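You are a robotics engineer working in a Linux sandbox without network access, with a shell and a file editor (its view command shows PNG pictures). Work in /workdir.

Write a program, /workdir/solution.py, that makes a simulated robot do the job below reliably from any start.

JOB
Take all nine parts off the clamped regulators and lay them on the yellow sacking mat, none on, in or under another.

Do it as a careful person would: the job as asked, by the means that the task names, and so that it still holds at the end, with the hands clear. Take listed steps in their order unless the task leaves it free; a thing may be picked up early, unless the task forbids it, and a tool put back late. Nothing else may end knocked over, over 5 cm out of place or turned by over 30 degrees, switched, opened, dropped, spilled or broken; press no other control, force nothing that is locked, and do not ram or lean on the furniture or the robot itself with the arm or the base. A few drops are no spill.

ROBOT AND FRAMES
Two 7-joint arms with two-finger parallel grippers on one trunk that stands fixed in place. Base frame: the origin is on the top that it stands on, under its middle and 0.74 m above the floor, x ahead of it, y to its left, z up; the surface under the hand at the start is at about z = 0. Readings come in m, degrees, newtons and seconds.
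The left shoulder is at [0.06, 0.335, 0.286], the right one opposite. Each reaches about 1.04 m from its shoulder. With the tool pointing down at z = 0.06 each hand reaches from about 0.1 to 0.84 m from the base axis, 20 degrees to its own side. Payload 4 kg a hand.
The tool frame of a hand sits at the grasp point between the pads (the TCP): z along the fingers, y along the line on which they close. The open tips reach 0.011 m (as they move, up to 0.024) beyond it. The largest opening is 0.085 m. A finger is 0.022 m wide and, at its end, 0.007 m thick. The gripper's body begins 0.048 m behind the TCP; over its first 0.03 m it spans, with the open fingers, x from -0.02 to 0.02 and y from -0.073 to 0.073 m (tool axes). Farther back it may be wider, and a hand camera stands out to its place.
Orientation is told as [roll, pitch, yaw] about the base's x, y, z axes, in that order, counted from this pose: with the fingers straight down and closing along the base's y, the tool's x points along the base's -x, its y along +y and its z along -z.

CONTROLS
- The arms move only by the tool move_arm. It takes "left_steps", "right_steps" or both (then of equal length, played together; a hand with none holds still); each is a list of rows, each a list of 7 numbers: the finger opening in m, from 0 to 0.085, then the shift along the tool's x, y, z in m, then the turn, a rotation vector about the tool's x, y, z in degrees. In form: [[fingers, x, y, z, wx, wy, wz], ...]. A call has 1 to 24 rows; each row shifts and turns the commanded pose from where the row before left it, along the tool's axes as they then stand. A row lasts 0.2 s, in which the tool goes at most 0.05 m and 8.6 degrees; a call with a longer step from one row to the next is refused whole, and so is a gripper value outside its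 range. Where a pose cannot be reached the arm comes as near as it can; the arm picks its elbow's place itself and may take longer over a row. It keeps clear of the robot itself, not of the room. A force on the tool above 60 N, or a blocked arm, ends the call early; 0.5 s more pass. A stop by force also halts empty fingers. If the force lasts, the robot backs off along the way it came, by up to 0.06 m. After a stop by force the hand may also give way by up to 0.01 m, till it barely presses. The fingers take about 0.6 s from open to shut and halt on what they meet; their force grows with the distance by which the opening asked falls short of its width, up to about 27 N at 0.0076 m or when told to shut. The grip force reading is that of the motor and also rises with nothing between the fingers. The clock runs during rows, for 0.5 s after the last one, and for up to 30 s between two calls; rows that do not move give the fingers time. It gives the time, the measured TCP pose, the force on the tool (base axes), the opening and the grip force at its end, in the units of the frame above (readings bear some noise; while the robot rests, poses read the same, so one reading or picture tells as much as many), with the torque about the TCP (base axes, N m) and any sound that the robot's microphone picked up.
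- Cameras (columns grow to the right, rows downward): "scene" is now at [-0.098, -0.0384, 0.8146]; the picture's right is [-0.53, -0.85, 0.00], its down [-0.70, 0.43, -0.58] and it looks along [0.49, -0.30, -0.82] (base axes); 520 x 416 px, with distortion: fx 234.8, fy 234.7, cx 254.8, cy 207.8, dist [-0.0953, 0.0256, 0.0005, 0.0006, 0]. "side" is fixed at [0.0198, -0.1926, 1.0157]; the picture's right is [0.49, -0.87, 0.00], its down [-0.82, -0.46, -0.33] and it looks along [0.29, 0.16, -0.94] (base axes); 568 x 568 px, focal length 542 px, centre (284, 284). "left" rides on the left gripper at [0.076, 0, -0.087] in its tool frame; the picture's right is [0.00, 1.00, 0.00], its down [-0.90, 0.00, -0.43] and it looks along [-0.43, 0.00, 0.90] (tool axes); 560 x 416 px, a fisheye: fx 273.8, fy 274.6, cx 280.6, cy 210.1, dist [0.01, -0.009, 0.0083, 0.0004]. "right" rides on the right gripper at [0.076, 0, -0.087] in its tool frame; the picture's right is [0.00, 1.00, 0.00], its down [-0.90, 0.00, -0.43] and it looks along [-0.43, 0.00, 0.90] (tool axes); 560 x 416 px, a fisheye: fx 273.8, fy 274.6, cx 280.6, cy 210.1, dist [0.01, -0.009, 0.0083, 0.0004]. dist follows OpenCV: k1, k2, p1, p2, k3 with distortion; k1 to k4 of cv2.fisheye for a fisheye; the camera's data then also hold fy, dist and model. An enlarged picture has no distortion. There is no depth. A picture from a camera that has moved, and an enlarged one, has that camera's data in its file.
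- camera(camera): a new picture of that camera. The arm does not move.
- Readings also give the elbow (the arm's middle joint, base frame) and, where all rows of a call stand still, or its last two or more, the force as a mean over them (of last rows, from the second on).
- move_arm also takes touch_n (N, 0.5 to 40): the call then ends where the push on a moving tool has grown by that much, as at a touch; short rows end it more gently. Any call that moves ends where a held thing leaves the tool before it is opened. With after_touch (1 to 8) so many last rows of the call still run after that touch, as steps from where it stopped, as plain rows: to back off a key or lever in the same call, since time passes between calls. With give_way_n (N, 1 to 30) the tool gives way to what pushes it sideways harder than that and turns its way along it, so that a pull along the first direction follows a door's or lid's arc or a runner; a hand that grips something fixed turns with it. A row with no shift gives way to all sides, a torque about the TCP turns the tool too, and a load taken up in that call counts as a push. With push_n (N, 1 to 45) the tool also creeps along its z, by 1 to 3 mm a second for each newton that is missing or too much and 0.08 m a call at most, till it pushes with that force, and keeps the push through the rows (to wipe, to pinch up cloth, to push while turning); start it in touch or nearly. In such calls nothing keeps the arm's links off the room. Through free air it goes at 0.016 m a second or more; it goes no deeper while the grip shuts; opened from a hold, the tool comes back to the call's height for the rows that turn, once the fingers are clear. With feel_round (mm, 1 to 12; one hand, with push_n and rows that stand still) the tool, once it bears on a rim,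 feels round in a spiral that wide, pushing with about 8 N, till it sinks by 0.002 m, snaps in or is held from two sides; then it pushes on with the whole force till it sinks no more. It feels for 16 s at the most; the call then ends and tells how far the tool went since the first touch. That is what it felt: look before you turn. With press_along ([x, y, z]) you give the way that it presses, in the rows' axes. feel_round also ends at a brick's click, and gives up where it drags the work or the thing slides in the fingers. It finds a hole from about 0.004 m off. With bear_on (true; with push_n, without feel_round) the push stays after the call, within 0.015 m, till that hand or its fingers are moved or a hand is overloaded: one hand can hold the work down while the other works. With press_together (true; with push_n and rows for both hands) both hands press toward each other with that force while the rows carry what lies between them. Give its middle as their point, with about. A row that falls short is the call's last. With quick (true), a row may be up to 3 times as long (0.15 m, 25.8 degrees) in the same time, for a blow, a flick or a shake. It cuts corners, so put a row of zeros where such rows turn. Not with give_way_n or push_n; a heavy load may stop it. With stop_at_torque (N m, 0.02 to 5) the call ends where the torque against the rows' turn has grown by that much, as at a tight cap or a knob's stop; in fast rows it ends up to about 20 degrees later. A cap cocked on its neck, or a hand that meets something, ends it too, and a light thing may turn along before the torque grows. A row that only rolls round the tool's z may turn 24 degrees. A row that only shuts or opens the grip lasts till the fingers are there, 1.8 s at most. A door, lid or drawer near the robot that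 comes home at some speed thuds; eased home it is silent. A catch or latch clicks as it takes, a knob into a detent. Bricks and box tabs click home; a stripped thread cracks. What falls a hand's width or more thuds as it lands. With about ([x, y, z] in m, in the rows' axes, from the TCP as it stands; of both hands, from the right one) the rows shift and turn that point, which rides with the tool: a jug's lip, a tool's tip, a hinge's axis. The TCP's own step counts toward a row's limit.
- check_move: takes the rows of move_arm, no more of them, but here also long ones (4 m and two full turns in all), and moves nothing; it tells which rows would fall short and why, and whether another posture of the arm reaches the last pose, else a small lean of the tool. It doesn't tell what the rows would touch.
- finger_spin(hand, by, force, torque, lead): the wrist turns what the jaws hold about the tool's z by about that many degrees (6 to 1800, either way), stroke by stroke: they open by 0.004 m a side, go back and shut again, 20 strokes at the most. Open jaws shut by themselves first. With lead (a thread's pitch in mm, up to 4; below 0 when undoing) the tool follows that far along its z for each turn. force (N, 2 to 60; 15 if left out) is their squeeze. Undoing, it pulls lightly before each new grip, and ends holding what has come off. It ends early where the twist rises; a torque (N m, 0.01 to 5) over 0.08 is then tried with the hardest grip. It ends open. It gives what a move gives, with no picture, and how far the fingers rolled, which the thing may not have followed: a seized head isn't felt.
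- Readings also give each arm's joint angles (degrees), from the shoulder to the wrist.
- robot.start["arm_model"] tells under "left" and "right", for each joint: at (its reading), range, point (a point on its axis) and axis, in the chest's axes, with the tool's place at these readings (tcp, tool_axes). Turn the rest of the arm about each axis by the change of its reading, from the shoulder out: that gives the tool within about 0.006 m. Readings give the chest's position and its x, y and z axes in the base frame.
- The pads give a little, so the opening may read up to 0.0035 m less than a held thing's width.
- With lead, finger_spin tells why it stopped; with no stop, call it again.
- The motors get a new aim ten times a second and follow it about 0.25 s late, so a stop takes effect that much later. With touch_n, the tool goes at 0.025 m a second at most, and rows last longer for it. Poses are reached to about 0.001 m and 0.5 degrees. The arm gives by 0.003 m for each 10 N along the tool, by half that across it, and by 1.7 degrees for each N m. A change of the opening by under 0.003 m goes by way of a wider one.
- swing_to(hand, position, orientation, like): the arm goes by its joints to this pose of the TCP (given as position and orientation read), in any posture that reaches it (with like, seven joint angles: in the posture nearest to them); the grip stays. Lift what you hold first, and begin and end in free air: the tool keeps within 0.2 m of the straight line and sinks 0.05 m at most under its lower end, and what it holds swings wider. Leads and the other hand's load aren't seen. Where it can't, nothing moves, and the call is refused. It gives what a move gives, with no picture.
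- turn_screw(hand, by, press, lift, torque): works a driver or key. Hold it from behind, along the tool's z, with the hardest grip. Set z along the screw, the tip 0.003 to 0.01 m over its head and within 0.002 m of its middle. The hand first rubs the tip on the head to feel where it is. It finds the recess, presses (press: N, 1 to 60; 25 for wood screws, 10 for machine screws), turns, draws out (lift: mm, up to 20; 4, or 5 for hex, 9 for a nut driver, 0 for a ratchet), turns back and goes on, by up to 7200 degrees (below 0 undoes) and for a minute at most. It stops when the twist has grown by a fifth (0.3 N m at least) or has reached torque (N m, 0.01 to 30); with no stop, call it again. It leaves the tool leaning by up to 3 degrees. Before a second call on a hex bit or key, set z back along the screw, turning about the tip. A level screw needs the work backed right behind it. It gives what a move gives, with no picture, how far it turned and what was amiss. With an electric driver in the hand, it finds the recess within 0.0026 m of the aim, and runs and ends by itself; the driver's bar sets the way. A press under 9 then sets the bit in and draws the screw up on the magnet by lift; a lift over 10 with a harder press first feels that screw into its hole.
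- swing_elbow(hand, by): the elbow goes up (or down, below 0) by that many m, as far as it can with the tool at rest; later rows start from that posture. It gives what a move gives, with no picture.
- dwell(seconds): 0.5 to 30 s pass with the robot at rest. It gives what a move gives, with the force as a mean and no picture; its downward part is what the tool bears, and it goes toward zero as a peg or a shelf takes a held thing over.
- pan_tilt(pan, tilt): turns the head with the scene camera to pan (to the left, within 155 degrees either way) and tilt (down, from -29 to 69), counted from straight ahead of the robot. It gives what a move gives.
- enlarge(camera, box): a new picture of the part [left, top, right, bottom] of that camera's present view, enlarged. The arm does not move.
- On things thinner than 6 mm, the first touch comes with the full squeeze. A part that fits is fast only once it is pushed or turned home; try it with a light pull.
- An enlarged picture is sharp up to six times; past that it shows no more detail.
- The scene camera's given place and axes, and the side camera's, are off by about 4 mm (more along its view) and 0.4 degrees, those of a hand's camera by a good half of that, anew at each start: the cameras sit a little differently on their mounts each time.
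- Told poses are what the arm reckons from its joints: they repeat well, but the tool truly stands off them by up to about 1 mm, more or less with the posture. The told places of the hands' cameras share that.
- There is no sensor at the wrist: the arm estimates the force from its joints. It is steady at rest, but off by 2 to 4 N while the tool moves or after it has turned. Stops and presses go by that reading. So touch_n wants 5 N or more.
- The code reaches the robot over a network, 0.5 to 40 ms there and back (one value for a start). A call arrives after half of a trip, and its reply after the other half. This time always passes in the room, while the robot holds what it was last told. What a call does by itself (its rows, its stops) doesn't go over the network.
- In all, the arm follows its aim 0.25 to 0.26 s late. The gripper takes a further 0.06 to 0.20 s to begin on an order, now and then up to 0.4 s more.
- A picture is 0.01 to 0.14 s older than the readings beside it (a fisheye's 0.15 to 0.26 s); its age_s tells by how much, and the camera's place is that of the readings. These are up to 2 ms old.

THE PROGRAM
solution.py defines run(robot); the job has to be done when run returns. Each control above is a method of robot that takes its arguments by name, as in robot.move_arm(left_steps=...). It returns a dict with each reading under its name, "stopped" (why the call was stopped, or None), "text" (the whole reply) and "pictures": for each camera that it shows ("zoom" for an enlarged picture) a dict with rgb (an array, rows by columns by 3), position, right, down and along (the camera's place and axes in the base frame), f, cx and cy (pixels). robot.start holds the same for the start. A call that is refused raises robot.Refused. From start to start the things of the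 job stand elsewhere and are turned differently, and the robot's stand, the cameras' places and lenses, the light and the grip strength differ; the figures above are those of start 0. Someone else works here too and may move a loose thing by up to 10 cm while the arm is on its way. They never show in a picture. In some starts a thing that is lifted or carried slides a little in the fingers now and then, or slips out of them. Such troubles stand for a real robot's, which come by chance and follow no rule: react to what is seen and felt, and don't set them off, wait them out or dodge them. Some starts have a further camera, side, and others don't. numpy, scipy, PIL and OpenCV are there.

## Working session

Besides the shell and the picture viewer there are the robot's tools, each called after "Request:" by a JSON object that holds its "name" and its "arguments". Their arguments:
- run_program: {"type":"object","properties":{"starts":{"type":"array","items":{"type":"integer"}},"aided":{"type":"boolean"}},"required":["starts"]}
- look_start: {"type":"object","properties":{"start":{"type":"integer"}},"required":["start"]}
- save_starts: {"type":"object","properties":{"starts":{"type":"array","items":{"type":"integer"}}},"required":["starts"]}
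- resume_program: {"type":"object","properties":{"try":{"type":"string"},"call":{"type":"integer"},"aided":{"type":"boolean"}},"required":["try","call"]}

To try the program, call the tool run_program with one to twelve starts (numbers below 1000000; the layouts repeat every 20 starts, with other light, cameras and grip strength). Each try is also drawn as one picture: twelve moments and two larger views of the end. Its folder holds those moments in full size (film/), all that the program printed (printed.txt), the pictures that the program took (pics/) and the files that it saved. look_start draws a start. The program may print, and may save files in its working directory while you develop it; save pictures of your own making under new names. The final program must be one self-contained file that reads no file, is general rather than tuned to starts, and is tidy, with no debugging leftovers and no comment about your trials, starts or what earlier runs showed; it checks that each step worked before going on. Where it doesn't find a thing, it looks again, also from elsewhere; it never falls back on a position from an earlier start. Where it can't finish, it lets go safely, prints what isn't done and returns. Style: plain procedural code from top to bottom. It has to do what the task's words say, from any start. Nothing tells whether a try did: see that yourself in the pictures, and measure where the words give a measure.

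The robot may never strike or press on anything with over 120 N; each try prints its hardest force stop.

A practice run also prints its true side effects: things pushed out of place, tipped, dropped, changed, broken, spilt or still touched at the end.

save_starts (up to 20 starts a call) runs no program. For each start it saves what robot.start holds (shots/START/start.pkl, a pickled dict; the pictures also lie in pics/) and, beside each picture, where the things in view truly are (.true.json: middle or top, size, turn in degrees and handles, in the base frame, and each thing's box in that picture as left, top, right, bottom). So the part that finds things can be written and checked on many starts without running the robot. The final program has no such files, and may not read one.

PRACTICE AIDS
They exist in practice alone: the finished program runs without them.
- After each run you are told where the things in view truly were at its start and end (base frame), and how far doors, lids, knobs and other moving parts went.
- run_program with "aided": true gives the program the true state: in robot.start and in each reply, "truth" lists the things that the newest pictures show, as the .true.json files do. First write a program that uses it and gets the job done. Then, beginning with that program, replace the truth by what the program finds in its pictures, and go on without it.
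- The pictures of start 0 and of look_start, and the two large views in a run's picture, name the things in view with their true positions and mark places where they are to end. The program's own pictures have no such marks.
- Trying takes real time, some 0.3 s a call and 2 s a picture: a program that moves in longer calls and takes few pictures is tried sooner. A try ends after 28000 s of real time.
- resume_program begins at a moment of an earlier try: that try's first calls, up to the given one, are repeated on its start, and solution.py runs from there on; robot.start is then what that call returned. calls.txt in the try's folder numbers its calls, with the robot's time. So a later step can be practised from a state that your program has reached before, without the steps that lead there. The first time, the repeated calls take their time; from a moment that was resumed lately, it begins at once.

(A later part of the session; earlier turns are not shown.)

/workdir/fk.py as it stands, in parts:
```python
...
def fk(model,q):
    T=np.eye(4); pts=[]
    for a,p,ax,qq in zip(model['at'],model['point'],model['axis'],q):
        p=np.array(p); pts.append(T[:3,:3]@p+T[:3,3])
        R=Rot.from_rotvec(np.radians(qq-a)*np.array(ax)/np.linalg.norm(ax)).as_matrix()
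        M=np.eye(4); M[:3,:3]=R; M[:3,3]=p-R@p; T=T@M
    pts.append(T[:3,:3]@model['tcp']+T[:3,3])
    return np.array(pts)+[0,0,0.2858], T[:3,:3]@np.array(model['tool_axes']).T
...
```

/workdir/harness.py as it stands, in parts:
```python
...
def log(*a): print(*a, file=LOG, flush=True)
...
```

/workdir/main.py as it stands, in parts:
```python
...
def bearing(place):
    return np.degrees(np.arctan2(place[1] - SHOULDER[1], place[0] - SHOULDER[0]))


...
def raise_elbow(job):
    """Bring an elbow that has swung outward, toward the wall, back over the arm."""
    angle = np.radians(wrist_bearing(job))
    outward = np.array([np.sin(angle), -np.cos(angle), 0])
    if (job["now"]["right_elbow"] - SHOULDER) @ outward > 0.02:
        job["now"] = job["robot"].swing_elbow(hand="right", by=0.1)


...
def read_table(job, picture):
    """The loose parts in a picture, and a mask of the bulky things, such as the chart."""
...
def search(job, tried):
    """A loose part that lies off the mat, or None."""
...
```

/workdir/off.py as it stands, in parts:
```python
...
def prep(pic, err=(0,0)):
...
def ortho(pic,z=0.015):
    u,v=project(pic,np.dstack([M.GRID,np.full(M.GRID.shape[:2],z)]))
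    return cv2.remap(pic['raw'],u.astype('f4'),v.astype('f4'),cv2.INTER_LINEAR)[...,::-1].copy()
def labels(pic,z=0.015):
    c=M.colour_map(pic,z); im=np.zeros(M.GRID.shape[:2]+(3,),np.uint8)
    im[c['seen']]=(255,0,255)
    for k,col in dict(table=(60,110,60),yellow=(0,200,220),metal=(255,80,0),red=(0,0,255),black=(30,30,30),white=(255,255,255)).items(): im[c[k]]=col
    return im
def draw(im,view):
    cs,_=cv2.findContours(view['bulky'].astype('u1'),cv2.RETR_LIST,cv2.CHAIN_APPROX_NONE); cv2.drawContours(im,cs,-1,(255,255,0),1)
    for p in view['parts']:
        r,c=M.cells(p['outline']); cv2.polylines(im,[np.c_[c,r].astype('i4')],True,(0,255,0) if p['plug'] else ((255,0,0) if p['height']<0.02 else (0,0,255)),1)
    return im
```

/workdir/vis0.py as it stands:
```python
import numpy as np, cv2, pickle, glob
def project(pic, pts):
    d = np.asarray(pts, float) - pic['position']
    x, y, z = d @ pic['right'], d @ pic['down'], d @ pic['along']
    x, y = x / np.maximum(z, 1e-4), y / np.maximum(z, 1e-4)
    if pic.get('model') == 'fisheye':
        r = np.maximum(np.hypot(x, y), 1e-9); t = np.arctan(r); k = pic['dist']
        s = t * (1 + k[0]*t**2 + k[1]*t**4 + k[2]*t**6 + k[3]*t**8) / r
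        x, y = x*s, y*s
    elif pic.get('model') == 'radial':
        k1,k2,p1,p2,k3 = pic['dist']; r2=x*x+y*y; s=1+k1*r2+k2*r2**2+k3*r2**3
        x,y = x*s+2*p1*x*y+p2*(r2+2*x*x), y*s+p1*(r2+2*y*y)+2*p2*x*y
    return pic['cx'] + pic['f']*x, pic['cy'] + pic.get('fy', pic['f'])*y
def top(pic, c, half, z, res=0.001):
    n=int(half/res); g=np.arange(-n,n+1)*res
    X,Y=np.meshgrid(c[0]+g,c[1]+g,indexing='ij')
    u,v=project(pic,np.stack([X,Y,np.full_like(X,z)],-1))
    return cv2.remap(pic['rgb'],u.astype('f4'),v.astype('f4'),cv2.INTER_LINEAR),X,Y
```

Request:
{"name": "run_program", "arguments": {"starts": [4,16,13,0,2,17]}}

```text
start 4: the program ran to its end; ended at 602 s after 253 calls; force stops 0; side effects: none; picture: runs/011_start4/film.png
truly, at the start (base frame, m): yellow sacking mat top [0.285, -0.16, 0.0], turned -90.0 degrees; cream neck collar middle [0.225, 0.263, 0.053], turned -90.0 degrees; cream neck collar middle [0.225, 0.165, 0.053], turned -90.0 degrees; cream neck collar middle [0.225, 0.067, 0.053], turned -90.0 degrees; white lock ring middle [0.225, 0.263, 0.069], turned -90.0 degrees; white lock ring middle [0.225, 0.165, 0.069], turned -90.0 degrees; white lock ring middle [0.225, 0.067, 0.069], turned -90.0 degrees; red dust plug middle [0.225, 0.263, 0.083], turned -90.0 degrees; black dust plug middle [0.225, 0.165, 0.083], turned -90.0 degrees; red dust plug middle [0.225, 0.067, 0.083], turned -90.0 degrees; stripping chart middle [0.518, 0.09, 0.132], turned -94.0 degrees; clamped regulators middle [0.225, 0.165, 0.04], turned -90.0 degrees
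truly, at the end (base frame, m): yellow sacking mat top [0.285, -0.16, 0.0], turned -90.0 degrees; cream neck collar middle [0.29, -0.11, 0.007], turned -90.0 degrees; cream neck collar middle [0.23, -0.146, 0.007], turned -90.0 degrees; cream neck collar middle [0.355, -0.121, 0.007], turned -90.0 degrees; white lock ring middle [0.282, -0.178, 0.008], turned -90.0 degrees; white lock ring middle [0.338, -0.187, 0.008], turned -92.0 degrees; white lock ring middle [0.291, -0.234, 0.008], turned -92.0 degrees; red dust plug middle [0.381, -0.217, 0.015], turned -90.0 degrees; black dust plug middle [0.322, -0.269, 0.015], turned -90.0 degrees; red dust plug middle [0.368, -0.269, 0.015], turned -90.0 degrees; stripping chart middle [0.518, 0.09, 0.132], turned -94.0 degrees; clamped regulators middle [0.225, 0.165, 0.04], turned -90.0 degrees
Done: all 9 parts lie apart on the mat.
{'elbow': -0.3451, 'calls': 253, 'force': 4.259107887809371, 'warn': 51, 'swing_elbow': 51} time 602.3

start 16: the program ran to its end; ended at 622 s after 262 calls; force stops 0; side effects: none; picture: runs/011_start16/film.png
truly, at the start (base frame, m): yellow sacking mat top [0.335, -0.31, 0.0], turned -90.0 degrees; cream neck collar middle [0.275, 0.113, 0.053], turned -90.0 degrees; cream neck collar middle [0.275, 0.015, 0.053], turned -90.0 degrees; cream neck collar middle [0.275, -0.083, 0.053], turned -90.0 degrees; white lock ring middle [0.275, 0.113, 0.069], turned -90.0 degrees; white lock ring middle [0.275, 0.015, 0.069], turned -90.0 degrees; white lock ring middle [0.275, -0.083, 0.069], turned -90.0 degrees; red dust plug middle [0.275, 0.113, 0.083], turned -90.0 degrees; black dust plug middle [0.275, 0.015, 0.083], turned -90.0 degrees; red dust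 plug middle [0.275, -0.083, 0.083], turned -90.0 degrees; clamped regulators middle [0.275, 0.015, 0.04], turned -90.0 degrees; stripping chart middle [0.596, -0.078, 0.132], turned -90.0 degrees
truly, at the end (base frame, m): yellow sacking mat top [0.335, -0.31, 0.0], turned -90.0 degrees; cream neck collar middle [0.422, -0.234, 0.007], turned -90.0 degrees; cream neck collar middle [0.356, -0.257, 0.007], turned -90.0 degrees; cream neck collar middle [0.309, -0.309, 0.007], turned -90.0 degrees; white lock ring middle [0.406, -0.297, 0.008], turned -92.0 degrees; white lock ring middle [0.362, -0.342, 0.008], turned -91.0 degrees; white lock ring middle [0.419, -0.353, 0.008], turned -91.0 degrees; red dust plug middle [0.338, -0.401, 0.015], turned -90.0 degrees; black dust plug middle [0.382, -0.403, 0.015], turned -90.0 degrees; red dust plug middle [0.43, -0.402, 0.015], turned -90.0 degrees; stripping chart middle [0.596, -0.078, 0.132], turned -90.0 degrees; clamped regulators middle [0.275, 0.015, 0.04], turned -90.0 degrees
Done: all 9 parts lie apart on the mat.
{'elbow': -0.4749, 'calls': 262, 'force': 6.96921803361037, 'warn': 57, 'swing_elbow': 57, 'swing_to': 1} time 622.3

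start 13: the program ran to its end; ended at 613 s after 264 calls; force stops 0; side effects: none; picture: runs/011_start13/film.png
truly, at the start (base frame, m): yellow sacking mat top [0.335, -0.16, 0.0], turned -90.0 degrees; cream neck collar middle [0.275, 0.263, 0.053], turned -90.0 degrees; cream neck collar middle [0.275, 0.165, 0.053], turned -90.0 degrees; cream neck collar middle [0.275, 0.067, 0.053], turned -90.0 degrees; white lock ring middle [0.275, 0.263, 0.069], turned -90.0 degrees; white lock ring middle [0.275, 0.165, 0.069], turned -90.0 degrees; white lock ring middle [0.275, 0.067, 0.069], turned -90.0 degrees; red dust plug middle [0.275, 0.263, 0.083], turned -90.0 degrees; black dust plug middle [0.275, 0.165, 0.083], turned -90.0 degrees; red dust plug middle [0.275, 0.067, 0.083], turned -90.0 degrees; stripping chart middle [0.606, 0.082, 0.132], turned -86.0 degrees; clamped regulators middle [0.275, 0.165, 0.04], turned -90.0 degrees
truly, at the end (base frame, m): yellow sacking mat top [0.335, -0.16, 0.0], turned -90.0 degrees; cream neck collar middle [0.419, -0.09, 0.007], turned -90.0 degrees; cream neck collar middle [0.307, -0.162, 0.007], turned -90.0 degrees; cream neck collar middle [0.395, -0.154, 0.007], turned -90.0 degrees; white lock ring middle [0.35, -0.206, 0.008], turned -94.0 degrees; white lock ring middle [0.29, -0.229, 0.008], turned -94.0 degrees; white lock ring middle [0.414, -0.213, 0.008], turned -91.0 degrees; red dust plug middle [0.33, -0.267, 0.015], turned -90.0 degrees; black dust plug middle [0.379, -0.265, 0.015], turned -90.0 degrees; red dust plug middle [0.428, -0.266, 0.015], turned -90.0 degrees; stripping chart middle [0.606, 0.082, 0.132], turned -86.0 degrees; clamped regulators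 middle [0.275, 0.165, 0.04], turned -90.0 degrees
Done: all 9 parts lie apart on the mat.
{'elbow': -0.338, 'calls': 264, 'force': 11.072036849649662, 'warn': 57, 'swing_elbow': 57} time 612.9

start 0: the program ran to its end; ended at 620 s after 268 calls; force stops 0; side effects: none; picture: runs/011_start0/film.png
truly, at the start (base frame, m): yellow sacking mat top [0.335, -0.31, 0.0], turned -90.0 degrees; cream neck collar middle [0.275, 0.113, 0.053], turned -90.0 degrees; cream neck collar middle [0.275, 0.015, 0.053], turned -90.0 degrees; cream neck collar middle [0.275, -0.083, 0.053], turned -90.0 degrees; white lock ring middle [0.275, 0.113, 0.069], turned -90.0 degrees; white lock ring middle [0.275, 0.015, 0.069], turned -90.0 degrees; white lock ring middle [0.275, -0.083, 0.069], turned -90.0 degrees; red dust plug middle [0.275, 0.113, 0.083], turned -90.0 degrees; black dust plug middle [0.275, 0.015, 0.083], turned -90.0 degrees; red dust plug middle [0.275, -0.083, 0.083], turned -90.0 degrees; clamped regulators middle [0.275, 0.015, 0.04], turned -90.0 degrees; stripping chart middle [0.603, -0.069, 0.132], turned -97.0 degrees
truly, at the end (base frame, m): yellow sacking mat top [0.335, -0.31, 0.0], turned -90.0 degrees; cream neck collar middle [0.423, -0.221, 0.007], turned -90.0 degrees; cream neck collar middle [0.358, -0.258, 0.007], turned -91.0 degrees; cream neck collar middle [0.309, -0.313, 0.007], turned -90.0 degrees; white lock ring middle [0.41, -0.291, 0.008], turned -95.0 degrees; white lock ring middle [0.364, -0.343, 0.008], turned -93.0 degrees; white lock ring middle [0.419, -0.35, 0.008], turned -91.0 degrees; red dust plug middle [0.339, -0.403, 0.015], turned -89.0 degrees; black dust plug middle [0.383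, -0.403, 0.015], turned -76.0 degrees; red dust plug middle [0.43, -0.401, 0.015], turned -90.0 degrees; stripping chart middle [0.603, -0.069, 0.132], turned -97.0 degrees; clamped regulators middle [0.275, 0.015, 0.04], turned -90.0 degrees
Done: all 9 parts lie apart on the mat.
{'elbow': -0.501, 'calls': 268, 'force': 7.009992867328753, 'swing_to': 1, 'warn': 64, 'swing_elbow': 64} time 619.8

start 2: the program ran to its end; ended at 618 s after 268 calls; force stops 0; side effects: none; picture: runs/011_start2/film.png
truly, at the start (base frame, m): yellow sacking mat top [0.335, -0.26, 0.0], turned -90.0 degrees; cream neck collar middle [0.275, 0.163, 0.053], turned -90.0 degrees; cream neck collar middle [0.275, 0.065, 0.053], turned -90.0 degrees; cream neck collar middle [0.275, -0.033, 0.053], turned -90.0 degrees; white lock ring middle [0.275, 0.163, 0.069], turned -90.0 degrees; white lock ring middle [0.275, 0.065, 0.069], turned -90.0 degrees; white lock ring middle [0.275, -0.033, 0.069], turned -90.0 degrees; red dust plug middle [0.275, 0.163, 0.083], turned -90.0 degrees; black dust plug middle [0.275, 0.065, 0.083], turned -90.0 degrees; red dust plug middle [0.275, -0.033, 0.083], turned -90.0 degrees; clamped regulators middle [0.275, 0.065, 0.04], turned -90.0 degrees; stripping chart middle [0.572, -0.01, 0.132], turned -100.0 degrees
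truly, at the end (base frame, m): yellow sacking mat top [0.335, -0.26, 0.0], turned -90.0 degrees; cream neck collar middle [0.29, -0.193, 0.007], turned -90.0 degrees; cream neck collar middle [0.362, -0.209, 0.007], turned -90.0 degrees; cream neck collar middle [0.306, -0.256, 0.007], turned -90.0 degrees; white lock ring middle [0.378, -0.27, 0.008], turned -92.0 degrees; white lock ring middle [0.332, -0.314, 0.008], turned -92.0 degrees; white lock ring middle [0.42, -0.311, 0.008], turned -94.0 degrees; red dust plug middle [0.339, -0.366, 0.015], turned -90.0 degrees; black dust plug middle [0.383, -0.366, 0.015], turned -78.0 degrees; red dust plug middle [0.431, -0.366, 0.015], turned -90.0 degrees; stripping chart middle [0.572, -0.01, 0.132], turned -100.0 degrees; clamped regulators middle [0.275, 0.065, 0.04], turned -90.0 degrees
Done: all 9 parts lie apart on the mat.
{'elbow': -0.389, 'calls': 268, 'force': 5.949789912257407, 'warn': 64, 'swing_elbow': 64} time 618.0

start 17: the program ran to its end; ended at 622 s after 271 calls; force stops 0; side effects: none; picture: runs/011_start17/film.png
truly, at the start (base frame, m): yellow sacking mat top [0.285, -0.21, 0.0], turned -90.0 degrees; cream neck collar middle [0.225, 0.213, 0.053], turned -90.0 degrees; cream neck collar middle [0.225, 0.115, 0.053], turned -90.0 degrees; cream neck collar middle [0.225, 0.017, 0.053], turned -90.0 degrees; white lock ring middle [0.225, 0.213, 0.069], turned -90.0 degrees; white lock ring middle [0.225, 0.115, 0.069], turned -90.0 degrees; white lock ring middle [0.225, 0.017, 0.069], turned -90.0 degrees; red dust plug middle [0.225, 0.213, 0.083], turned -90.0 degrees; black dust plug middle [0.225, 0.115, 0.083], turned -90.0 degrees; red dust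 plug middle [0.225, 0.017, 0.083], turned -90.0 degrees; stripping chart middle [0.524, 0.08, 0.132], turned -102.0 degrees; clamped regulators middle [0.225, 0.115, 0.04], turned -90.0 degrees
truly, at the end (base frame, m): yellow sacking mat top [0.285, -0.21, 0.0], turned -90.0 degrees; cream neck collar middle [0.197, -0.122, 0.007], turned -91.0 degrees; cream neck collar middle [0.247, -0.161, 0.007], turned -90.0 degrees; cream neck collar middle [0.326, -0.161, 0.007], turned -90.0 degrees; white lock ring middle [0.282, -0.211, 0.008], turned -93.0 degrees; white lock ring middle [0.354, -0.217, 0.008], turned -91.0 degrees; white lock ring middle [0.31, -0.261, 0.008], turned -94.0 degrees; red dust plug middle [0.377, -0.265, 0.015], turned -105.0 degrees; black dust plug middle [0.32, -0.313, 0.015], turned -90.0 degrees; red dust plug middle [0.366, -0.318, 0.015], turned -90.0 degrees; stripping chart middle [0.524, 0.08, 0.132], turned -102.0 degrees; clamped regulators middle [0.225, 0.115, 0.04], turned -90.0 degrees
Done: all 9 parts lie apart on the mat.
{'elbow': -0.3722, 'calls': 271, 'force': 8.565045242145544, 'warn': 64, 'swing_elbow': 64, 'swing_to': 1} time 622.0
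```

```bash
cd /workdir; grep -n swing_elbow runs/011_start0/log.txt | head -8 | cut -c1-420; echo; sed -n 1,60p runs/011_start0/log.txt | cut -c1-260
```

```text
9:    10 swing_elbow {'by': 0.1} t14.9 p[0.336, -0.0692, 0.3008] o[0.2, 0.0, 0.0] F[1.2, 0.3, 1.5] w0.0851 g0.1 E-0.2981 J[26, 12, -21, 95, 4, 74, 132]  ['right hand out of reach, approached as far as the arm can: row 1']
13:    14 swing_elbow {'by': 0.1} t18.4 p[0.347, 0.0176, 0.3] o[0.0, 0.1, 0.0] F[-1.4, 1.6, -1.5] w0.0851 g0.1 E-0.246 J[35, 22, -22, 82, 8, 78, 122]  ['right hand out of reach, approached as far as the arm can: row 1']
17:    18 swing_elbow {'by': 0.1} t21.7 p[0.3504, 0.1116, 0.2998] o[0.0, 0.1, 0.0] F[-0.6, 0.0, 0.4] w0.0851 g0.1 E-0.173 J[46, 33, -20, 65, 11, 84, 116]  ['right hand out of reach, approached as far as the arm can: row 1']
21:    22 swing_elbow {'by': 0.1} t25.6 p[0.3495, -0.0829, 0.3007] o[-0.2, 0.0, 0.0] F[-0.3, 2.1, -0.1] w0.0851 g0.0 E-0.301 J[23, 12, -21, 95, 5, 74, 135]  ['right hand out of reach, approached as far as the arm can: row 1']
23:    24 swing_elbow {'by': 0.1} t27.7 p[0.3507, 0.0143, 0.2996] o[0.2, -0.2, -0.1] F[-0.3, 1.3, 0.4] w0.0851 g0.2 E-0.2469 J[35, 22, -21, 83, 8, 77, 123]  ['right hand out of reach, approached as far as the arm can: row 1']
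27:    28 swing_elbow {'by': 0.1} t31.2 p[0.3513, 0.0135, 0.1598] o[-0.1, 0.0, -0.1] F[0.0, 0.3, -0.6] w0.0851 g0.1 E-0.213 J[36, 30, -20, 98, 12, 54, 119]  ['right hand out of reach, approached as far as the arm can: row 1']
29:    30 swing_elbow {'by': 0.1} t33.5 p[0.3514, 0.0134, 0.2995] o[-0.1, 0.0, -0.1] F[-0.2, 2.2, 0.3] w0.0851 g0.0 E-0.246 J[35, 22, -22, 82, 8, 77, 123]  ['right hand out of reach, approached as far as the arm can: row 1']
73:    61 swing_elbow {'by': 0.1} t83.2 p[0.2753, 0.0145, 0.301] o[0.0, 0.0, -29.8] F[0.8, -0.2, 0.0] w0.0459 g0.0 E-0.251 J[52, 14, -8, 91, 2, 75, 90]  ['right hand out of reach, approached as far as the arm can: row 1']

    1 move_arm {'left_steps': 1} t0.8 p[0.4496, -0.3056, 0.3244] o[-0.1, -0.1, 0.0] F[0.2, -0.1, -0.2] w0.0851 g0.0 E-0.4961 J[-47, 32, -83, 89, 32, 87, 144]  
    2 move_arm {'left_steps': 6} t3.2 p[0.4497, -0.3054, 0.3244] o[0.0, -0.1, 0.0] F[-0.8, 0.3, -0.1] w0.0851 g0.1 E-0.4961 J[-47, 32, -83, 89, 32, 87, 144]  
    3 move_arm {'left_steps': 6} t5.0 p[0.4496, -0.3056, 0.3244] o[0.0, -0.2, 0.0] F[-0.7, -0.3, -0.4] w0.0851 g0.0 E-0.4961 J[-47, 32, -83, 89, 32, 87, 144]  
    4 move_arm {'right_steps': 1} t5.7 p[0.4492, -0.3062, 0.2996] o[-0.1, -0.1, 0.0] F[1.1, 2.2, 1.5] w0.0851 g0.1 E-0.501 J[-47, 33, -82, 93, 33, 83, 142]  
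    5 swing_to {} t9.8 p[0.4493, -0.3068, 0.2991] o[-0.2, -0.1, 0.1] F[-0.5, 1.2, 0.5] w0.0851 g0.1 E-0.3369 J[-1, 12, -6, 94, 1, 74, 175]  
    6 move_arm {'right_steps': 4} t11.2 p[0.3839, -0.1701, 0.301] o[-0.3, -0.2, 0.1] F[-0.4, -0.1, 0.9] w0.0851 g0.0 E-0.3199 J[14, 9, -14, 98, 3, 73, 151]  
    7 move_arm {'right_steps': 3} t12.4 p[0.3356, -0.0687, 0.3008] o[0.0, -0.1, 0.1] F[-0.2, 0.6, 1.3] w0.0851 g0.0 E-0.2981 J[26, 12, -21, 95, 4, 74, 132]  
    8 dwell {'seconds': 0.5} t13.4 p[0.336, -0.0692, 0.3008] o[0.2, 0.0, 0.0] F[0.8, 0.6, 1.5] w0.0851 g0.1 E-0.2981 J[26, 12, -21, 95, 4, 74, 132]  
    10 swing_elbow {'by': 0.1} t14.9 p[0.336, -0.0692, 0.3008] o[0.2, 0.0, 0.0] F[1.2, 0.3, 1.5] w0.0851 g0.1 E-0.2981 J[26, 12, -21, 95, 4, 74, 132]  ['right hand out of reach, approached as far as the arm can: row 1']
    11 move_arm {'right_steps': 3} t16.2 p[0.3475, 0.0176, 0.3005] o[0.0, 0.1, 0.0] F[-1.1, 0.4, -0.5] w0.0851 g0.0 E-0.246 J[35, 22, -22, 82, 8, 78, 122]  
    12 dwell {'seconds': 0.5} t17.2 p[0.347, 0.0176, 0.3] o[0.0, 0.1, 0.0] F[-1.3, 1.4, -1.8] w0.0851 g0.1 E-0.246 J[35, 22, -22, 82, 8, 78, 122]  
<< centre_stack [0.275, 0.014]
    14 swing_elbow {'by': 0.1} t18.4 p[0.347, 0.0176, 0.3] o[0.0, 0.1, 0.0] F[-1.4, 1.6, -1.5] w0.0851 g0.1 E-0.246 J[35, 22, -22, 82, 8, 78, 122]  ['right hand out of reach, approached as far as the arm can: row 1']
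    15 move_arm {'right_steps': 3} t19.5 p[0.3506, 0.1122, 0.2998] o[-0.1, 0.1, 0.0] F[-0.6, 1.6, 0.5] w0.0851 g0.0 E-0.1719 J[46, 33, -20, 65, 11, 84, 116]  
    16 dwell {'seconds': 0.5} t20.5 p[0.3504, 0.1116, 0.2998] o[0.0, 0.1, 0.0] F[-0.5, 0.5, 0.2] w0.0851 g0.0 E-0.173 J[46, 33, -20, 65, 11, 84, 116]  
<< centre_stack [0.275, 0.1125]
    18 swing_elbow {'by': 0.1} t21.7 p[0.3504, 0.1116, 0.2998] o[0.0, 0.1, 0.0] F[-0.6, 0.0, 0.4] w0.0851 g0.1 E-0.173 J[46, 33, -20, 65, 11, 84, 116]  ['right hand out of reach, approached as far as the arm can: row 1']
    19 move_arm {'right_steps': 5} t23.4 p[0.3493, -0.0837, 0.3004] o[-0.1, 0.0, -0.1] F[0.8, 1.9, 0.2] w0.0851 g0.0 E-0.3018 J[23, 12, -21, 95, 5, 74, 135]  
    20 dwell {'seconds': 0.5} t24.4 p[0.3495, -0.0829, 0.3006] o[-0.2, 0.0, 0.0] F[-0.1, 2.0, 0.4] w0.0851 g0.1 E-0.301 J[23, 12, -21, 95, 5, 74, 135]  
<< centre_stack [0.275, -0.084]
    22 swing_elbow {'by': 0.1} t25.6 p[0.3495, -0.0829, 0.3007] o[-0.2, 0.0, 0.0] F[-0.3, 2.1, -0.1] w0.0851 g0.0 E-0.301 J[23, 12, -21, 95, 5, 74, 135]  ['right hand out of reach, approached as far as the arm can: row 1']
    23 move_arm {'right_steps': 3} t26.9 p[0.3507, 0.0142, 0.2999] o[0.2, -0.2, -0.1] F[-0.6, 0.8, 0.3] w0.0851 g0.0 E-0.2469 J[35, 22, -21, 83, 8, 77, 123]  
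    24 swing_elbow {'by': 0.1} t27.7 p[0.3507, 0.0143, 0.2996] o[0.2, -0.2, -0.1] F[-0.3, 1.3, 0.4] w0.0851 g0.2 E-0.2469 J[35, 22, -21, 83, 8, 77, 123]  ['right hand out of reach, approached as far as the arm can: row 1']
    25 move_arm {'right_steps': 4} t29.0 p[0.3515, 0.0135, 0.1602] o[-0.2, 0.1, -0.1] F[-0.3, 0.7, -0.2] w0.0851 g0.1 E-0.213 J[36, 30, -20, 98, 12, 55, 119]  
    26 dwell {'seconds': 0.5} t30.0 p[0.3513, 0.0134, 0.1598] o[-0.1, 0.0, -0.1] F[0.1, 0.2, -0.6] w0.0851 g0.1 E-0.213 J[36, 30, -20, 98, 12, 54, 119]  
<< centre_stack [0.2745, 0.0145]
    28 swing_elbow {'by': 0.1} t31.2 p[0.3513, 0.0135, 0.1598] o[-0.1, 0.0, -0.1] F[0.0, 0.3, -0.6] w0.0851 g0.1 E-0.213 J[36, 30, -20, 98, 12, 54, 119]  ['right hand out of reach, approached as far as the arm can: row 1']
    29 move_arm {'right_steps': 4} t32.6 p[0.3514, 0.0135, 0.3] o[-0.1, 0.0, -0.1] F[0.1, 1.8, 0.1] w0.0851 g0.1 E-0.247 J[35, 22, -22, 82, 8, 77, 123]  
    30 swing_elbow {'by': 0.1} t33.5 p[0.3514, 0.0134, 0.2995] o[-0.1, 0.0, -0.1] F[-0.2, 2.2, 0.3] w0.0851 g0.0 E-0.246 J[35, 22, -22, 82, 8, 77, 123]  ['right hand out of reach, approached as far as the arm can: row 1']
    31 move_arm {'right_steps': 22} t38.4 p[0.199, 0.007, 0.2994] o[-0.1, 0.3, -175.0] F[1.3, -0.8, 4.6] w0.0851 g0.0 E-0.2751 J[65, 9, -3, 98, 1, 73, -63]  
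    32 move_arm {'right_steps': 4} t39.7 p[0.1986, 0.007, 0.1605] o[0.3, -0.1, -174.9] F[0.8, -0.5, 5.2] w0.0851 g0.1 E-0.207 J[67, 19, 0, 114, 0, 47, -62]  
    33 dwell {'seconds': 0.5} t40.7 p[0.1986, 0.0069, 0.1605] o[0.2, 0.0, -174.9] F[0.9, -1.5, 4.3] w0.0851 g0.1 E-0.2072 J[67, 19, 0, 114, 0, 47, -62]  
<< centre_stack [0.278, 0.0165]
    35 move_arm {'right_steps': 4} t42.4 p[0.1994, 0.0068, 0.2996] o[0.1, 0.1, -174.9] F[1.7, -3.2, 4.5] w0.0851 g0.0 E-0.2729 J[66, 9, -1, 98, 0, 73, -62]  
    36 move_arm {'right_steps': 11} t45.2 p[0.2874, -0.1494, 0.2995] o[-0.4, 0.1, -87.1] F[1.0, -1.5, 1.8] w0.0851 g0.0 E-0.3389 J[45, -1, 7, 109, 0, 72, 55]  
    37 move_arm {'right_steps': 10} t47.8 p[0.3672, -0.2919, 0.299] o[0.3, 0.6, -7.0] F[-0.1, 1.3, 0.3] w0.0851 g0.0 E-0.3291 J[29, 1, 23, 107, -1, 72, 168]  
    38 dwell {'seconds': 0.5} t48.8 p[0.367, -0.2914, 0.299] o[0.2, 0.4, -7.1] F[0.6, 1.7, 1.2] w0.0851 g0.0 E-0.33 J[29, 1, 23, 107, -1, 72, 167]  
<< survey [[0.2763, -0.0825], [0.2763, 0.0155], [0.2763, 0.114]] err [-0.0013, -0.0015] [0.202, -0.454] [0.469, -0.166]
>> put_in_order []
    40 dwell {'seconds': 0.5} t50.1 p[0.367, -0.2914, 0.299] o[0.2, 0.5, -7.1] F[0.6, 1.6, 1.1] w0.0851 g0.0 E-0.33 J[29, 1, 23, 107, -1, 72, 167]  
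<< read_table []
<< put_in_order 0
>> take_off [{'place': [0.2763, -0.0825]}, {'name': 'dust plug', 'radius': 0.016}]
<< free_slots [[[0.43, -0.402], '[..]'], [[0.378, -0.402], '[..]'], [[0.326, -0.402], '[..]']]
    42 move_arm {'right_steps': 6} t53.3 p[0.2774, -0.0832, 0.2989] o[0.0, -0.2, -30.1] F[0.3, -0.6, 0.8] w0.0459 g0.0 E-0.3111 J[49, 4, 1, 104, 0, 72, 101]  
    43 move_arm {'right_steps': 4} t55.4 p[0.2755, -0.0826, 0.1542] o[0.0, -0.2, -30.0] F[-0.1, -0.8, 1.4] w0.0459 g0.0 E-0.251 J[48, 15, -1, 121, 1, 44, 100]  
    44 move_arm {'right_steps': 9, 'touch_n': 8} t57.7 p[0.2759, -0.0818, 0.109] o[-0.1, 0.3, -30.0] F[0.8, 1.4, 0.6] w0.0459 g0.1 E-0.2191 J[49, 21, 0, 124, -1, 34, 102]  
    45 move_arm {'right_steps': 1} t58.8 p[0.2753, -0.083, 0.1084] o[-0.3, 0.3, -30.0] F[-0.5, -1.0, 2.0] w0.0221 g27.1 E-0.2191 J[49, 21, 0, 124, -1, 35, 102]  
<< grip_on_regulator True
    46 move_arm {'right_steps': 5} t60.3 p[0.2755, -0.0823, 0.1163] o[-0.3, 0.3, -30.0] F[-1.2, -1.2, -0.4] w0.0221 g26.8 E-0.224 J[49, 20, 0, 124, 0, 36, 102]  ['heard: pop']
<< loosen True
<< plan_route [[0.3147, -0.1633, 0.113], [0.43, -0.402, 0.033]]
    47 move_arm {'right_steps': 2} t61.2 p[0.2763, -0.0817, 0.1383] o[0.0, 0.3, -30.0] F[1.6, 1.5, -0.5] w0.0221 g26.6 E-0.2391 J[48, 17, 0, 122, 0, 40, 102]  
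    48 move_arm {'right_steps': 4} t62.6 p[0.3141, -0.1638, 0.137] o[0.0, 0.0, -29.9] F[0.6, 1.4, -0.4] w0.0221 g27.2 E-0.274 J[34, 15, 1, 127, 0, 38, 118]  
    49 move_arm {'right_steps': 7} t64.5 p[0.3142, -0.1636, 0.0573] o[-0.1, -0.1, -29.9] F[2.1, 1.0, -0.4] w0.0221 g26.9 E-0.2261 J[34, 27, 2, 132, -2, 21, 119]  
    50 move_arm {'right_steps': 6} t67.0 p[0.3777, -0.293, 0.0572] o[-0.1, -0.1, -29.9] F[1.0, 1.5, 0.0] w0.0221 g27.1 E-0.3151 J[6, 28, -1, 129, 1, 23, 142]  
    51 move_arm {'right_steps': 5} t68.5 p[0.4298, -0.4016, 0.0576] o[-0.1, 0.0, -29.9] F[0.9, 1.1, 0.3] w0.0221 g26.4 E-0.3899 J[-14, 32, -4, 119, 4, 29, 157]  
    52 move_arm {'right_steps': 13, 'touch_n': 6} t70.7 p[0.4301, -0.4006, 0.0407] o[-0.1, -0.1, -29.9] F[-0.2, 0.9, 0.3] w0.0221 g26.8 E-0.3921 J[-14, 35, -4, 119, 5, 26, 156] stopped in row 9 (right hand): the force on the tool changed by as much as was aske
    53 move_arm {'right_steps': 1} t71.8 p[0.43, -0.4006, 0.0407] o[-0.1, -0.1, -29.9] F[-0.5, 0.3, -0.4] w0.0347 g0.1 E-0.3921 J[-14, 35, -4, 119, 5, 26, 156]  
<< lay_on_mat True
```

View /workdir/runs/011_start0/film.png

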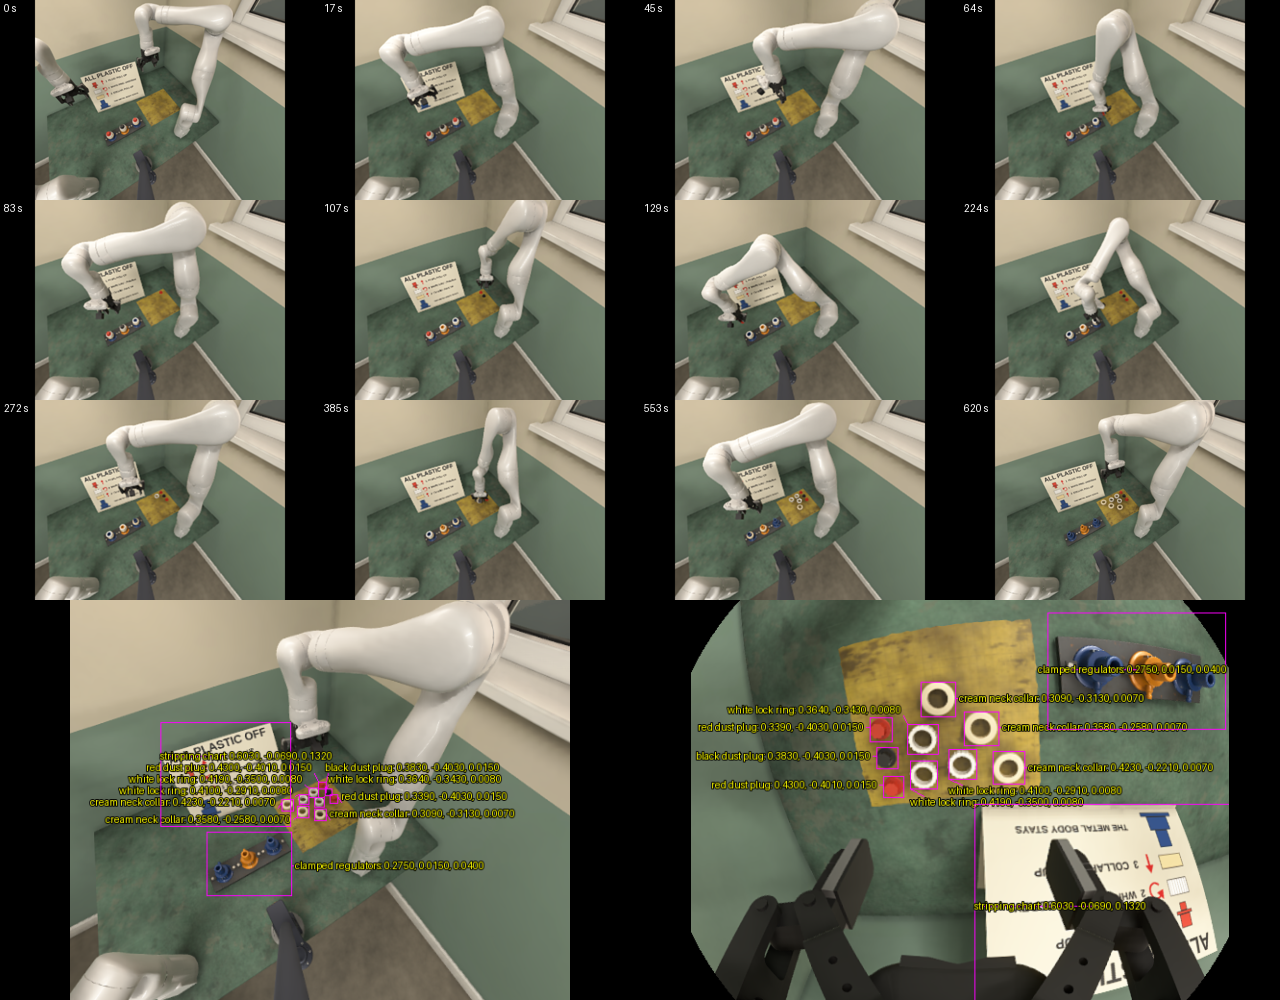

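```bash
cd /workdir && cat > tmp/sw.py <<'E'
import re,glob,numpy as np
for f in sorted(glob.glob('runs/011_*/log.txt')):
    prev=None; out=[]
    for l in open(f):
        m=re.search(r'^\s+(\d+) (\w+) .* p\[(.*?)\] o\[(.*?)\] .* E(\S+) J\[(.*?)\]',l)
        if not m: continue
        cur=(int(m[1]),m[2],[float(x) for x in m[3].split(',')],float(m[5]),[int(x) for x in m[6].split(',')])
        if cur[1]=='swing_elbow': out.append((prev[4][2],cur[4][2]))
        prev=cur
    print(f,[o for o in out if abs(o[0]-o[1])>2],len(out),min(o[0] for o in out))
E
python tmp/sw.py; grep -n -B3 -A6 "finger_spin" runs/011_start0/log.txt | cut -c1-250 | sed -n 1,50p
```

```text
runs/011_start0/log.txt [(-36, -8), (-39, -30), (-28, -21), (-21, -10), (-48, -31), (-28, -19), (-16, -2), (-38, -16), (-49, -29), (-27, -12), (-31, -9), (-46, -35), (-29, -19), (-19, -2), (-26, -10)] 64 -49
runs/011_start13/log.txt [(-28, -11), (-30, -10), (-32, -7), (-24, -8), (-28, -21), (-22, -11), (-34, -18), (-23, -16), (-16, 0), (-31, -10), (-15, -1)] 57 -34
runs/011_start16/log.txt [(79, 96), (-29, -19), (-17, -1), (-34, -23), (-19, -6), (-48, -31), (-28, -19), (-17, -4), (-38, -16), (-49, -24), (-23, 0), (-31, -4), (-24, -7), (-40, -20), (-39, -1)] 57 -49
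runs/011_start17/log.txt [(-24, 1), (-40, -18), (-33, -22), (-33, -10), (-22, -7), (-26, -20), (-18, -8), (-30, -15), (-23, -7)] 64 -40
runs/011_start2/log.txt [(-28, -12), (-21, -8), (-40, -22), (-16, 2), (-43, -25), (-26, 2), (-35, -12), (-45, -30), (-26, -14), (-29, -6), (-37, -26), (-21, -8), (-25, -14)] 64 -45
runs/011_start4/log.txt [(-38, -23), (-17, -2), (-35, -10), (-29, -18), (-30, -7), (-28, 2), (-21, -11), (-29, -16), (-29, -3)] 51 -38
143-    113 move_arm {'right_steps': 10, 'touch_n': 8} t155.4 p[0.2758, -0.0827, 0.0856] o[0.1, 0.1, -29.9] F[2.0, -2.8, 2.8] w0.0653 g0.1 E-0.238 J[31, 26, -22, 126, 19, 31, 82]  
144-    114 move_arm {'right_steps': 1} t157.0 p[0.2757, -0.0832, 0.0856] o[-0.2, 0.1, -29.9] F[0.6, -4.9, 3.4] w0.0409 g26.6 E-0.238 J[31, 27, -22, 125, 19, 31, 82]  
145-<< grip_on_regulator True
146:    115 finger_spin {'by': -1200, 'force': 20, 'lead': -2} t223.6 p[0.2749, -0.0826, 0.0907] o[-0.4, 0.0, 100.2] F[-0.4, 0.6, -4.2] w0.0607 g0.1 E-0.326 J[3, 47, -71, 125, 58, 54, 170]  ['fingers rolled: -671.0', 'strokes: 6']
147:    116 finger_spin {'by': -1200, 'force': 20, 'lead': -2} t242.6 p[0.275, -0.0828, 0.0972] o[-0.5, 0.0, 100.2] F[0.2, 2.0, -3.4] w0.0409 g26.6 E-0.334 J[1, 49, -76, 124, 60, 59, 169] it has come off its thread and is still held ['fingers rolled:
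148-    117 move_arm {'right_steps': 4} t243.9 p[0.2747, -0.0827, 0.1047] o[-0.6, 0.0, 100.3] F[-0.4, 2.6, -2.9] w0.0409 g26.5 E-0.3379 J[0, 48, -77, 124, 58, 59, 170]  
149-    118 move_arm {'right_steps': 17} t247.9 p[0.2745, -0.0822, 0.1112] o[-0.2, 0.0, -29.7] F[0.2, -0.7, 1.9] w0.0409 g26.1 E-0.2871 J[15, 29, -46, 123, 32, 41, 68]  
150-<< loosen True
151-<< plan_route [[0.3663, -0.0822, 0.098], [0.3663, -0.1542, 0.018], [0.418, -0.35, 0.018]]
152-    119 move_arm {'right_steps': 1} t248.6 p[0.2743, -0.0824, 0.1213] o[-0.2, 0.0, -29.6] F[0.4, -3.0, -0.1] w0.0409 g26.6 E-0.2938 J[13, 28, -48, 122, 30, 42, 70]  
153-    120 swing_elbow {'by': 0.1} t250.0 p[0.2742, -0.0825, 0.1212] o[-0.2, 0.0, -29.6] F[0.4, -3.4, 1.0] w0.0409 g26.9 E-0.2681 J[25, 23, -31, 123, 18, 39, 82]  ['right hand out of reach, approached as far as the arm can: row 1']
--
179-    140 move_arm {'right_steps': 9, 'touch_n': 8} t277.7 p[0.2755, 0.0151, 0.086] o[-0.2, 0.1, -29.8] F[-1.0, -0.5, 0.9] w0.0653 g0.0 E-0.181 J[42, 34, -23, 111, 20, 39, 74]  
180-    141 move_arm {'right_steps': 1} t279.3 p[0.2755, 0.0148, 0.0863] o[-0.3, 0.1, -30.3] F[-1.5, -0.8, -0.1] w0.0409 g26.3 E-0.181 J[42, 34, -23, 111, 20, 40, 73]  
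181-<< grip_on_regulator True
182:    142 finger_spin {'by': -1200, 'force': 20, 'lead': -2} t346.0 p[0.2746, 0.0154, 0.0915] o[-1.1, 0.5, 100.1] F[-3.2, 4.1, -4.7] w0.0607 g0.0 E-0.236 J[19, 50, -66, 110, 56, 59, 170]  ['fingers rolled: -671.0', 'strokes: 6']
183:    143 finger_spin {'by': -1200, 'force': 20, 'lead': -2} t365.0 p[0.2744, 0.015, 0.0981] o[-1.0, 0.5, 100.2] F[-1.9, 2.8, -4.5] w0.0409 g26.5 E-0.24 J[18, 50, -67, 110, 56, 61, 170] it has come off its thread and is still held ['fingers rolled:
184-    144 move_arm {'right_steps': 4} t366.3 p[0.2746, 0.0153, 0.1057] o[-1.0, 0.5, 100.2] F[-2.6, 3.7, -3.8] w0.0409 g27.3 E-0.2428 J[18, 50, -68, 110, 55, 62, 170]  
185-    145 move_arm {'right_steps': 17} t370.2 p[0.2746, 0.0153, 0.1125] o[0.0, -0.1, -30.1] F[-0.3, 0.9, 0.7] w0.0403 g26.5 E-0.2129 J[32, 34, -37, 109, 28, 46, 65]  
186-<< loosen True
187-<< plan_route [[0.3663, 0.0153, 0.098], [0.3663, -0.1542, 0.018], [0.362, -0.342, 0.018]]
188-    146 move_arm {'right_steps': 1} t371.0 p[0.2741, 0.0152, 0.1212] o[-0.1, -0.1, -30.1] F[-1.8, -0.5, 0.4] w0.0403 g26.7 E-0.217 J[32, 33, -38, 109, 27, 48, 66]  
189-    147 swing_elbow {'by': 0.1} t372.5 p[0.2741, 0.0151, 0.121] o[-0.1, -0.1, -30.0] F[-2.0, 0.6, 0.4] w0.0403 g26.2 E-0.19 J[46, 28, -16, 109, 11, 44, 81]  ['right hand out of reach, approached as far as the arm can: row 1']
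--
217-    169 move_arm {'right_steps': 9, 'touch_n': 8} t402.3 p[0.2765, 0.1141, 0.0853] o[-0.1, 0.3, -30.0] F[-0.4, 0.5, 2.6] w0.0653 g0.0 E-0.106 J[58, 40, -10, 94, 8, 47, 80]  
218-    170 move_arm {'right_steps': 1} t403.7 p[0.2756, 0.1129, 0.086] o[-0.4, 0.3, -30.0] F[-1.8, -3.0, 2.6] w0.0409 g26.5 E-0.106 J[58, 40, -10, 94, 8, 47, 80]  
219-<< grip_on_regulator True
220:    171 finger_spin {'by': -1200, 'force': 20, 'lead': -2} t471.4 p[0.2752, 0.1133, 0.0914] o[-0.1, -0.1, 90.5] F[-0.3, 2.2, -3.4] w0.0607 g0.2 E-0.1581 J[33, 53, -56, 93, 49, 62, 167]  ['fingers rolled: -661.0', 'strokes: 6']
221:    172 finger_spin {'by': -1200, 'force': 20, 'lead': -2} t490.5 p[0.2748, 0.1124, 0.0967] o[-0.4, -0.1, 90.6] F[-1.7, 4.0, -3.8] w0.0403 g26.4 E-0.161 J[32, 53, -58, 93, 50, 63, 166] it has come off its thread and is still held ['fingers rolled
222-    173 move_arm {'right_steps': 4} t491.8 p[0.2747, 0.1121, 0.1051] o[-0.4, -0.1, 90.6] F[-1.7, 2.9, -3.4] w0.0403 g27.0 E-0.1639 J[32, 52, -59, 93, 49, 64, 167]  
223-    174 move_arm {'right_steps': 16} t495.5 p[0.2749, 0.1122, 0.1103] o[0.2, -0.1, -29.7] F[0.3, 0.7, 0.4] w0.0403 g26.6 E-0.141 J[45, 41, -30, 93, 25, 53, 66]  
224-<< loosen True
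225-<< plan_route [[0.3663, 0.1122, 0.098], [0.3663, -0.1542, 0.018], [0.41, -0.29, 0.018]]
226-    175 move_arm {'right_steps': 1} t496.4 p[0.2751, 0.1126, 0.1207] o[-0.1, 0.0, -30.1] F[-0.9, 1.1, 2.0] w0.0403 g26.4 E-0.1439 J[45, 40, -31, 92, 24, 55, 66]  
227-    176 swing_elbow {'by': 0.1} t497.9 p[0.2751, 0.1123, 0.1207] o[-0.1, 0.0, -30.1] F[-2.3, 0.5, 0.9] w0.0403 g26.3 E-0.1209 J[58, 36, -9, 92, 6, 52, 80]  ['right hand out of reach, approached as far as the arm can: row 1']
```

```bash
cd /workdir && cat fk.py; cat > tmp/sw.py <<'E'
import re,glob,numpy as np,sys,pickle
sys.path.insert(0,'.')
import main as M
from scipy.spatial.transform import Rotation as R
st=pickle.load(open('shots/0/start.pkl','rb')); am=st['arm_model']['right']
print(am.keys() if isinstance(am,dict) else am)
E
python tmp/sw.py
```

```text
import numpy as np,pickle
from scipy.spatial.transform import Rotation as Rot
def fk(model,q):
    T=np.eye(4); pts=[]
    for a,p,ax,qq in zip(model['at'],model['point'],model['axis'],q):
        p=np.array(p); pts.append(T[:3,:3]@p+T[:3,3])
        R=Rot.from_rotvec(np.radians(qq-a)*np.array(ax)/np.linalg.norm(ax)).as_matrix()
        M=np.eye(4); M[:3,:3]=R; M[:3,3]=p-R@p; T=T@M
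    pts.append(T[:3,:3]@model['tcp']+T[:3,3])
    return np.array(pts)+[0,0,0.2858], T[:3,:3]@np.array(model['tool_axes']).T
if __name__=='__main__':
    m=pickle.load(open('shots/0/start.pkl','rb'))['arm_model']['right']
    for q in ([-8.9, 26.4, -73.4, 104.5, 27.2, 69.6, 107.3],[3.4, 31.1, -62.9, 121.1, 37.0, 50.0, 91.6],[-33.0, 21.2, -82.6, 133.8, 28.8, 47.4, 110.6],[-27.3, 50.2, -105.1, 134.2, 51.3, 72.3, 163.8],[-39.8, 60.7, -97.4, 144.3, 70.5, 49.6, 166.1],[-36.0, 61.5, -106.9, 138.9, 60.8, 63.2, 166.6]):
        p,R=fk(m,q); print(p[3].round(3),p[-1].round(3))
dict_keys(['at', 'range', 'point', 'axis', 'slides', 'tcp', 'tool_axes'])
```

```bash
cd /workdir && cat > tmp/sw.py <<'E'
import re,glob,numpy as np,sys,pickle
sys.path.insert(0,'.')
import main as M
from fk import fk
m=pickle.load(open('shots/0/start.pkl','rb'))['arm_model']['right']
def off(q):
    p,R=fk(m,q); a=np.radians(M.bearing(p[-1]-0.31*R[:,2])); return (p[3]-M.SHOULDER)@[np.sin(a),-np.cos(a),0]
E=[]
for f in sorted(glob.glob('runs/011_*/log.txt')):
    prev=None
    for l in open(f):
        mm=re.search(r'^\s+(\d+) (\w+) .* p\[(.*?)\] o\[(.*?)\] .* E(\S+) J\[(.*?)\]',l)
        if not mm: continue
        cur=[int(x) for x in mm[6].split(',')]
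        if mm[2]=='swing_elbow': E.append((off(prev),off(cur),float(mm[3].split(',')[2])))
        prev=cur
E=np.array(E)
for lo in np.arange(0,0.14,0.01):
    s=(E[:,0]>=lo)&(E[:,0]<lo+0.01)
    if s.any(): print(round(lo,2),s.sum(),(E[s,0]-E[s,1]>0.005).sum(),E[s,1].mean().round(3),E[s,1].max().round(3))
E
python tmp/sw.py
```

```text
0.01 3 0 0.02 0.02
0.02 103 0 0.025 0.03
0.03 75 1 0.034 0.041
0.04 86 3 0.044 0.05
0.05 45 23 0.035 0.056
0.06 15 15 0.032 0.044
0.07 10 10 0.051 0.06
0.08 6 6 0.047 0.066
0.09 6 6 0.026 0.032
0.1 4 4 0.043 0.047
0.11 3 3 0.068 0.07
```

```bash
cd /workdir && sed -i 's/@ outward > 0.02:/@ outward > 0.052:/' main.py && cat t3.py; cat t1.py
```

```text
from off import *
import json,glob
ims=[]
for i in range(20):
    s=pickle.load(open(f'shots/{i}/start.pkl','rb'))
    T=[t for f in glob.glob(f'shots/{i}/pics/*.true.json') for t in json.load(open(f))['things']]
    regs=sorted({tuple(t['centre'][:2]) for t in T if 'collar' in t['name']},key=lambda p:p[1]); regs=[np.array(r) for r in regs]
    mt=[t for t in T if 'mat' in t['name']][0]['top']
    pic=prep(s['pictures']['right'])
    job={'regulators':[{'place':r,'parts':list(M.PARTS)} for r in regs]}
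    view=M.read_table(job,pic); mat=M.find_mat(pic); st=M.find_stacks(pic)
    job['mat']=mat
    # fill the mat
    v={'bulky':view['bulky'],'parts':[]}; n=0
    for part in M.PARTS+M.PARTS[2:]:
        for k in range(3):
            sl=M.free_slots(job,v,part['radius'],part['width'],M.tool_axes(M.WORK_YAW))
            if sl: v['parts'].append(M.loose_part(M.circle(sl[0][0],part['radius']+(0.001 if part is M.PARTS[0] else 0)),0.032 if part is M.PARTS[0] else 0.017,part is M.PARTS[0])); n+=1
    print(i,len(st),'false',[(p['centre'].round(3).tolist(),p['plug']) for p in view['parts']],np.round(np.r_[mat.min(0)-mt[:2],mat.max(0)-mt[:2]],3),n)
    v['parts']+=view['parts']
    ims.append(cv2.resize(draw(labels(pic),v)[150:650,150:900],None,fx=.55,fy=.55,interpolation=cv2.INTER_AREA))
cv2.imwrite('tmp/a.png',np.vstack([np.hstack(ims[i:i+4]) for i in range(0,20,4)]))
from off import *
ims=[]
for d in ['1','2','3','4','5','8','13','17']:
    P=pickle.load(open(f'runs/006_start{d}/pics.pkl','rb'))
    T0=P[1][2]
    regs=sorted([np.array(t['centre'][:2]) for t in T0 if 'collar' in t['name']],key=lambda p:p[1])
    for tag,pic,T,*_ in P[:2]:
        pic=prep(pic); t=time.time()
        st=M.find_stacks(pic); mat=M.find_mat(pic)
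        print(d,tag,[tuple(np.round((s-min(regs,key=lambda r:np.linalg.norm(r-s)))*1000).astype(int).tolist()) for s in st], None if mat is None else np.round([*mat.min(0),*mat.max(0)],3),round(time.time()-t,1))
    mats=[p for p in P if p[0]=='mat']; out=[]
    for k,(tag,pic,T,*_) in enumerate(mats):
        n=k+1
        job={'regulators':[{'place':r,'parts':M.PARTS[(n+2-i)//3:]} for i,r in enumerate(regs)]}
        pic=prep(pic); t=time.time(); view=M.read_table(job,pic)
        out.append(len(view['parts']))
    print('   counts',out,round(time.time()-t,1))
    ims.append(np.hstack([draw(ortho(pic),view)[150:650,150:1000],labels(pic)[150:650,150:1000]]))
cv2.imwrite('tmp/a.png',np.vstack(ims[:3])); cv2.imwrite('tmp/b.png',np.vstack(ims[4:5]+ims[6:]))
```

```bash
cd /workdir && cat > tmp/b19.py <<'E'
import sys; sys.path.insert(0,'.')
from off import *
import json,glob
i=19
s=pickle.load(open(f'shots/{i}/start.pkl','rb'))
T=[t for f in glob.glob(f'shots/{i}/pics/*.true.json') for t in json.load(open(f))['things']]
regs=sorted({tuple(t['centre'][:2]) for t in T if 'collar' in t['name']},key=lambda p:p[1]); regs=[np.array(r) for r in regs]
pic=prep(s['pictures']['right'])
job={'regulators':[{'place':r,'parts':list(M.PARTS)} for r in regs]}
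view=M.read_table(job,pic); print([(p['centre'],p['radius']) for p in view['parts']])
cv2.imwrite('tmp/a.png',np.hstack([draw(ortho(pic),view)[100:650,150:900],labels(pic)[100:650,150:900]]))
E
python tmp/b19.py
```

```text
[(array([ 0.18392926, -0.33751464]), 0.02117631398141384)]
```

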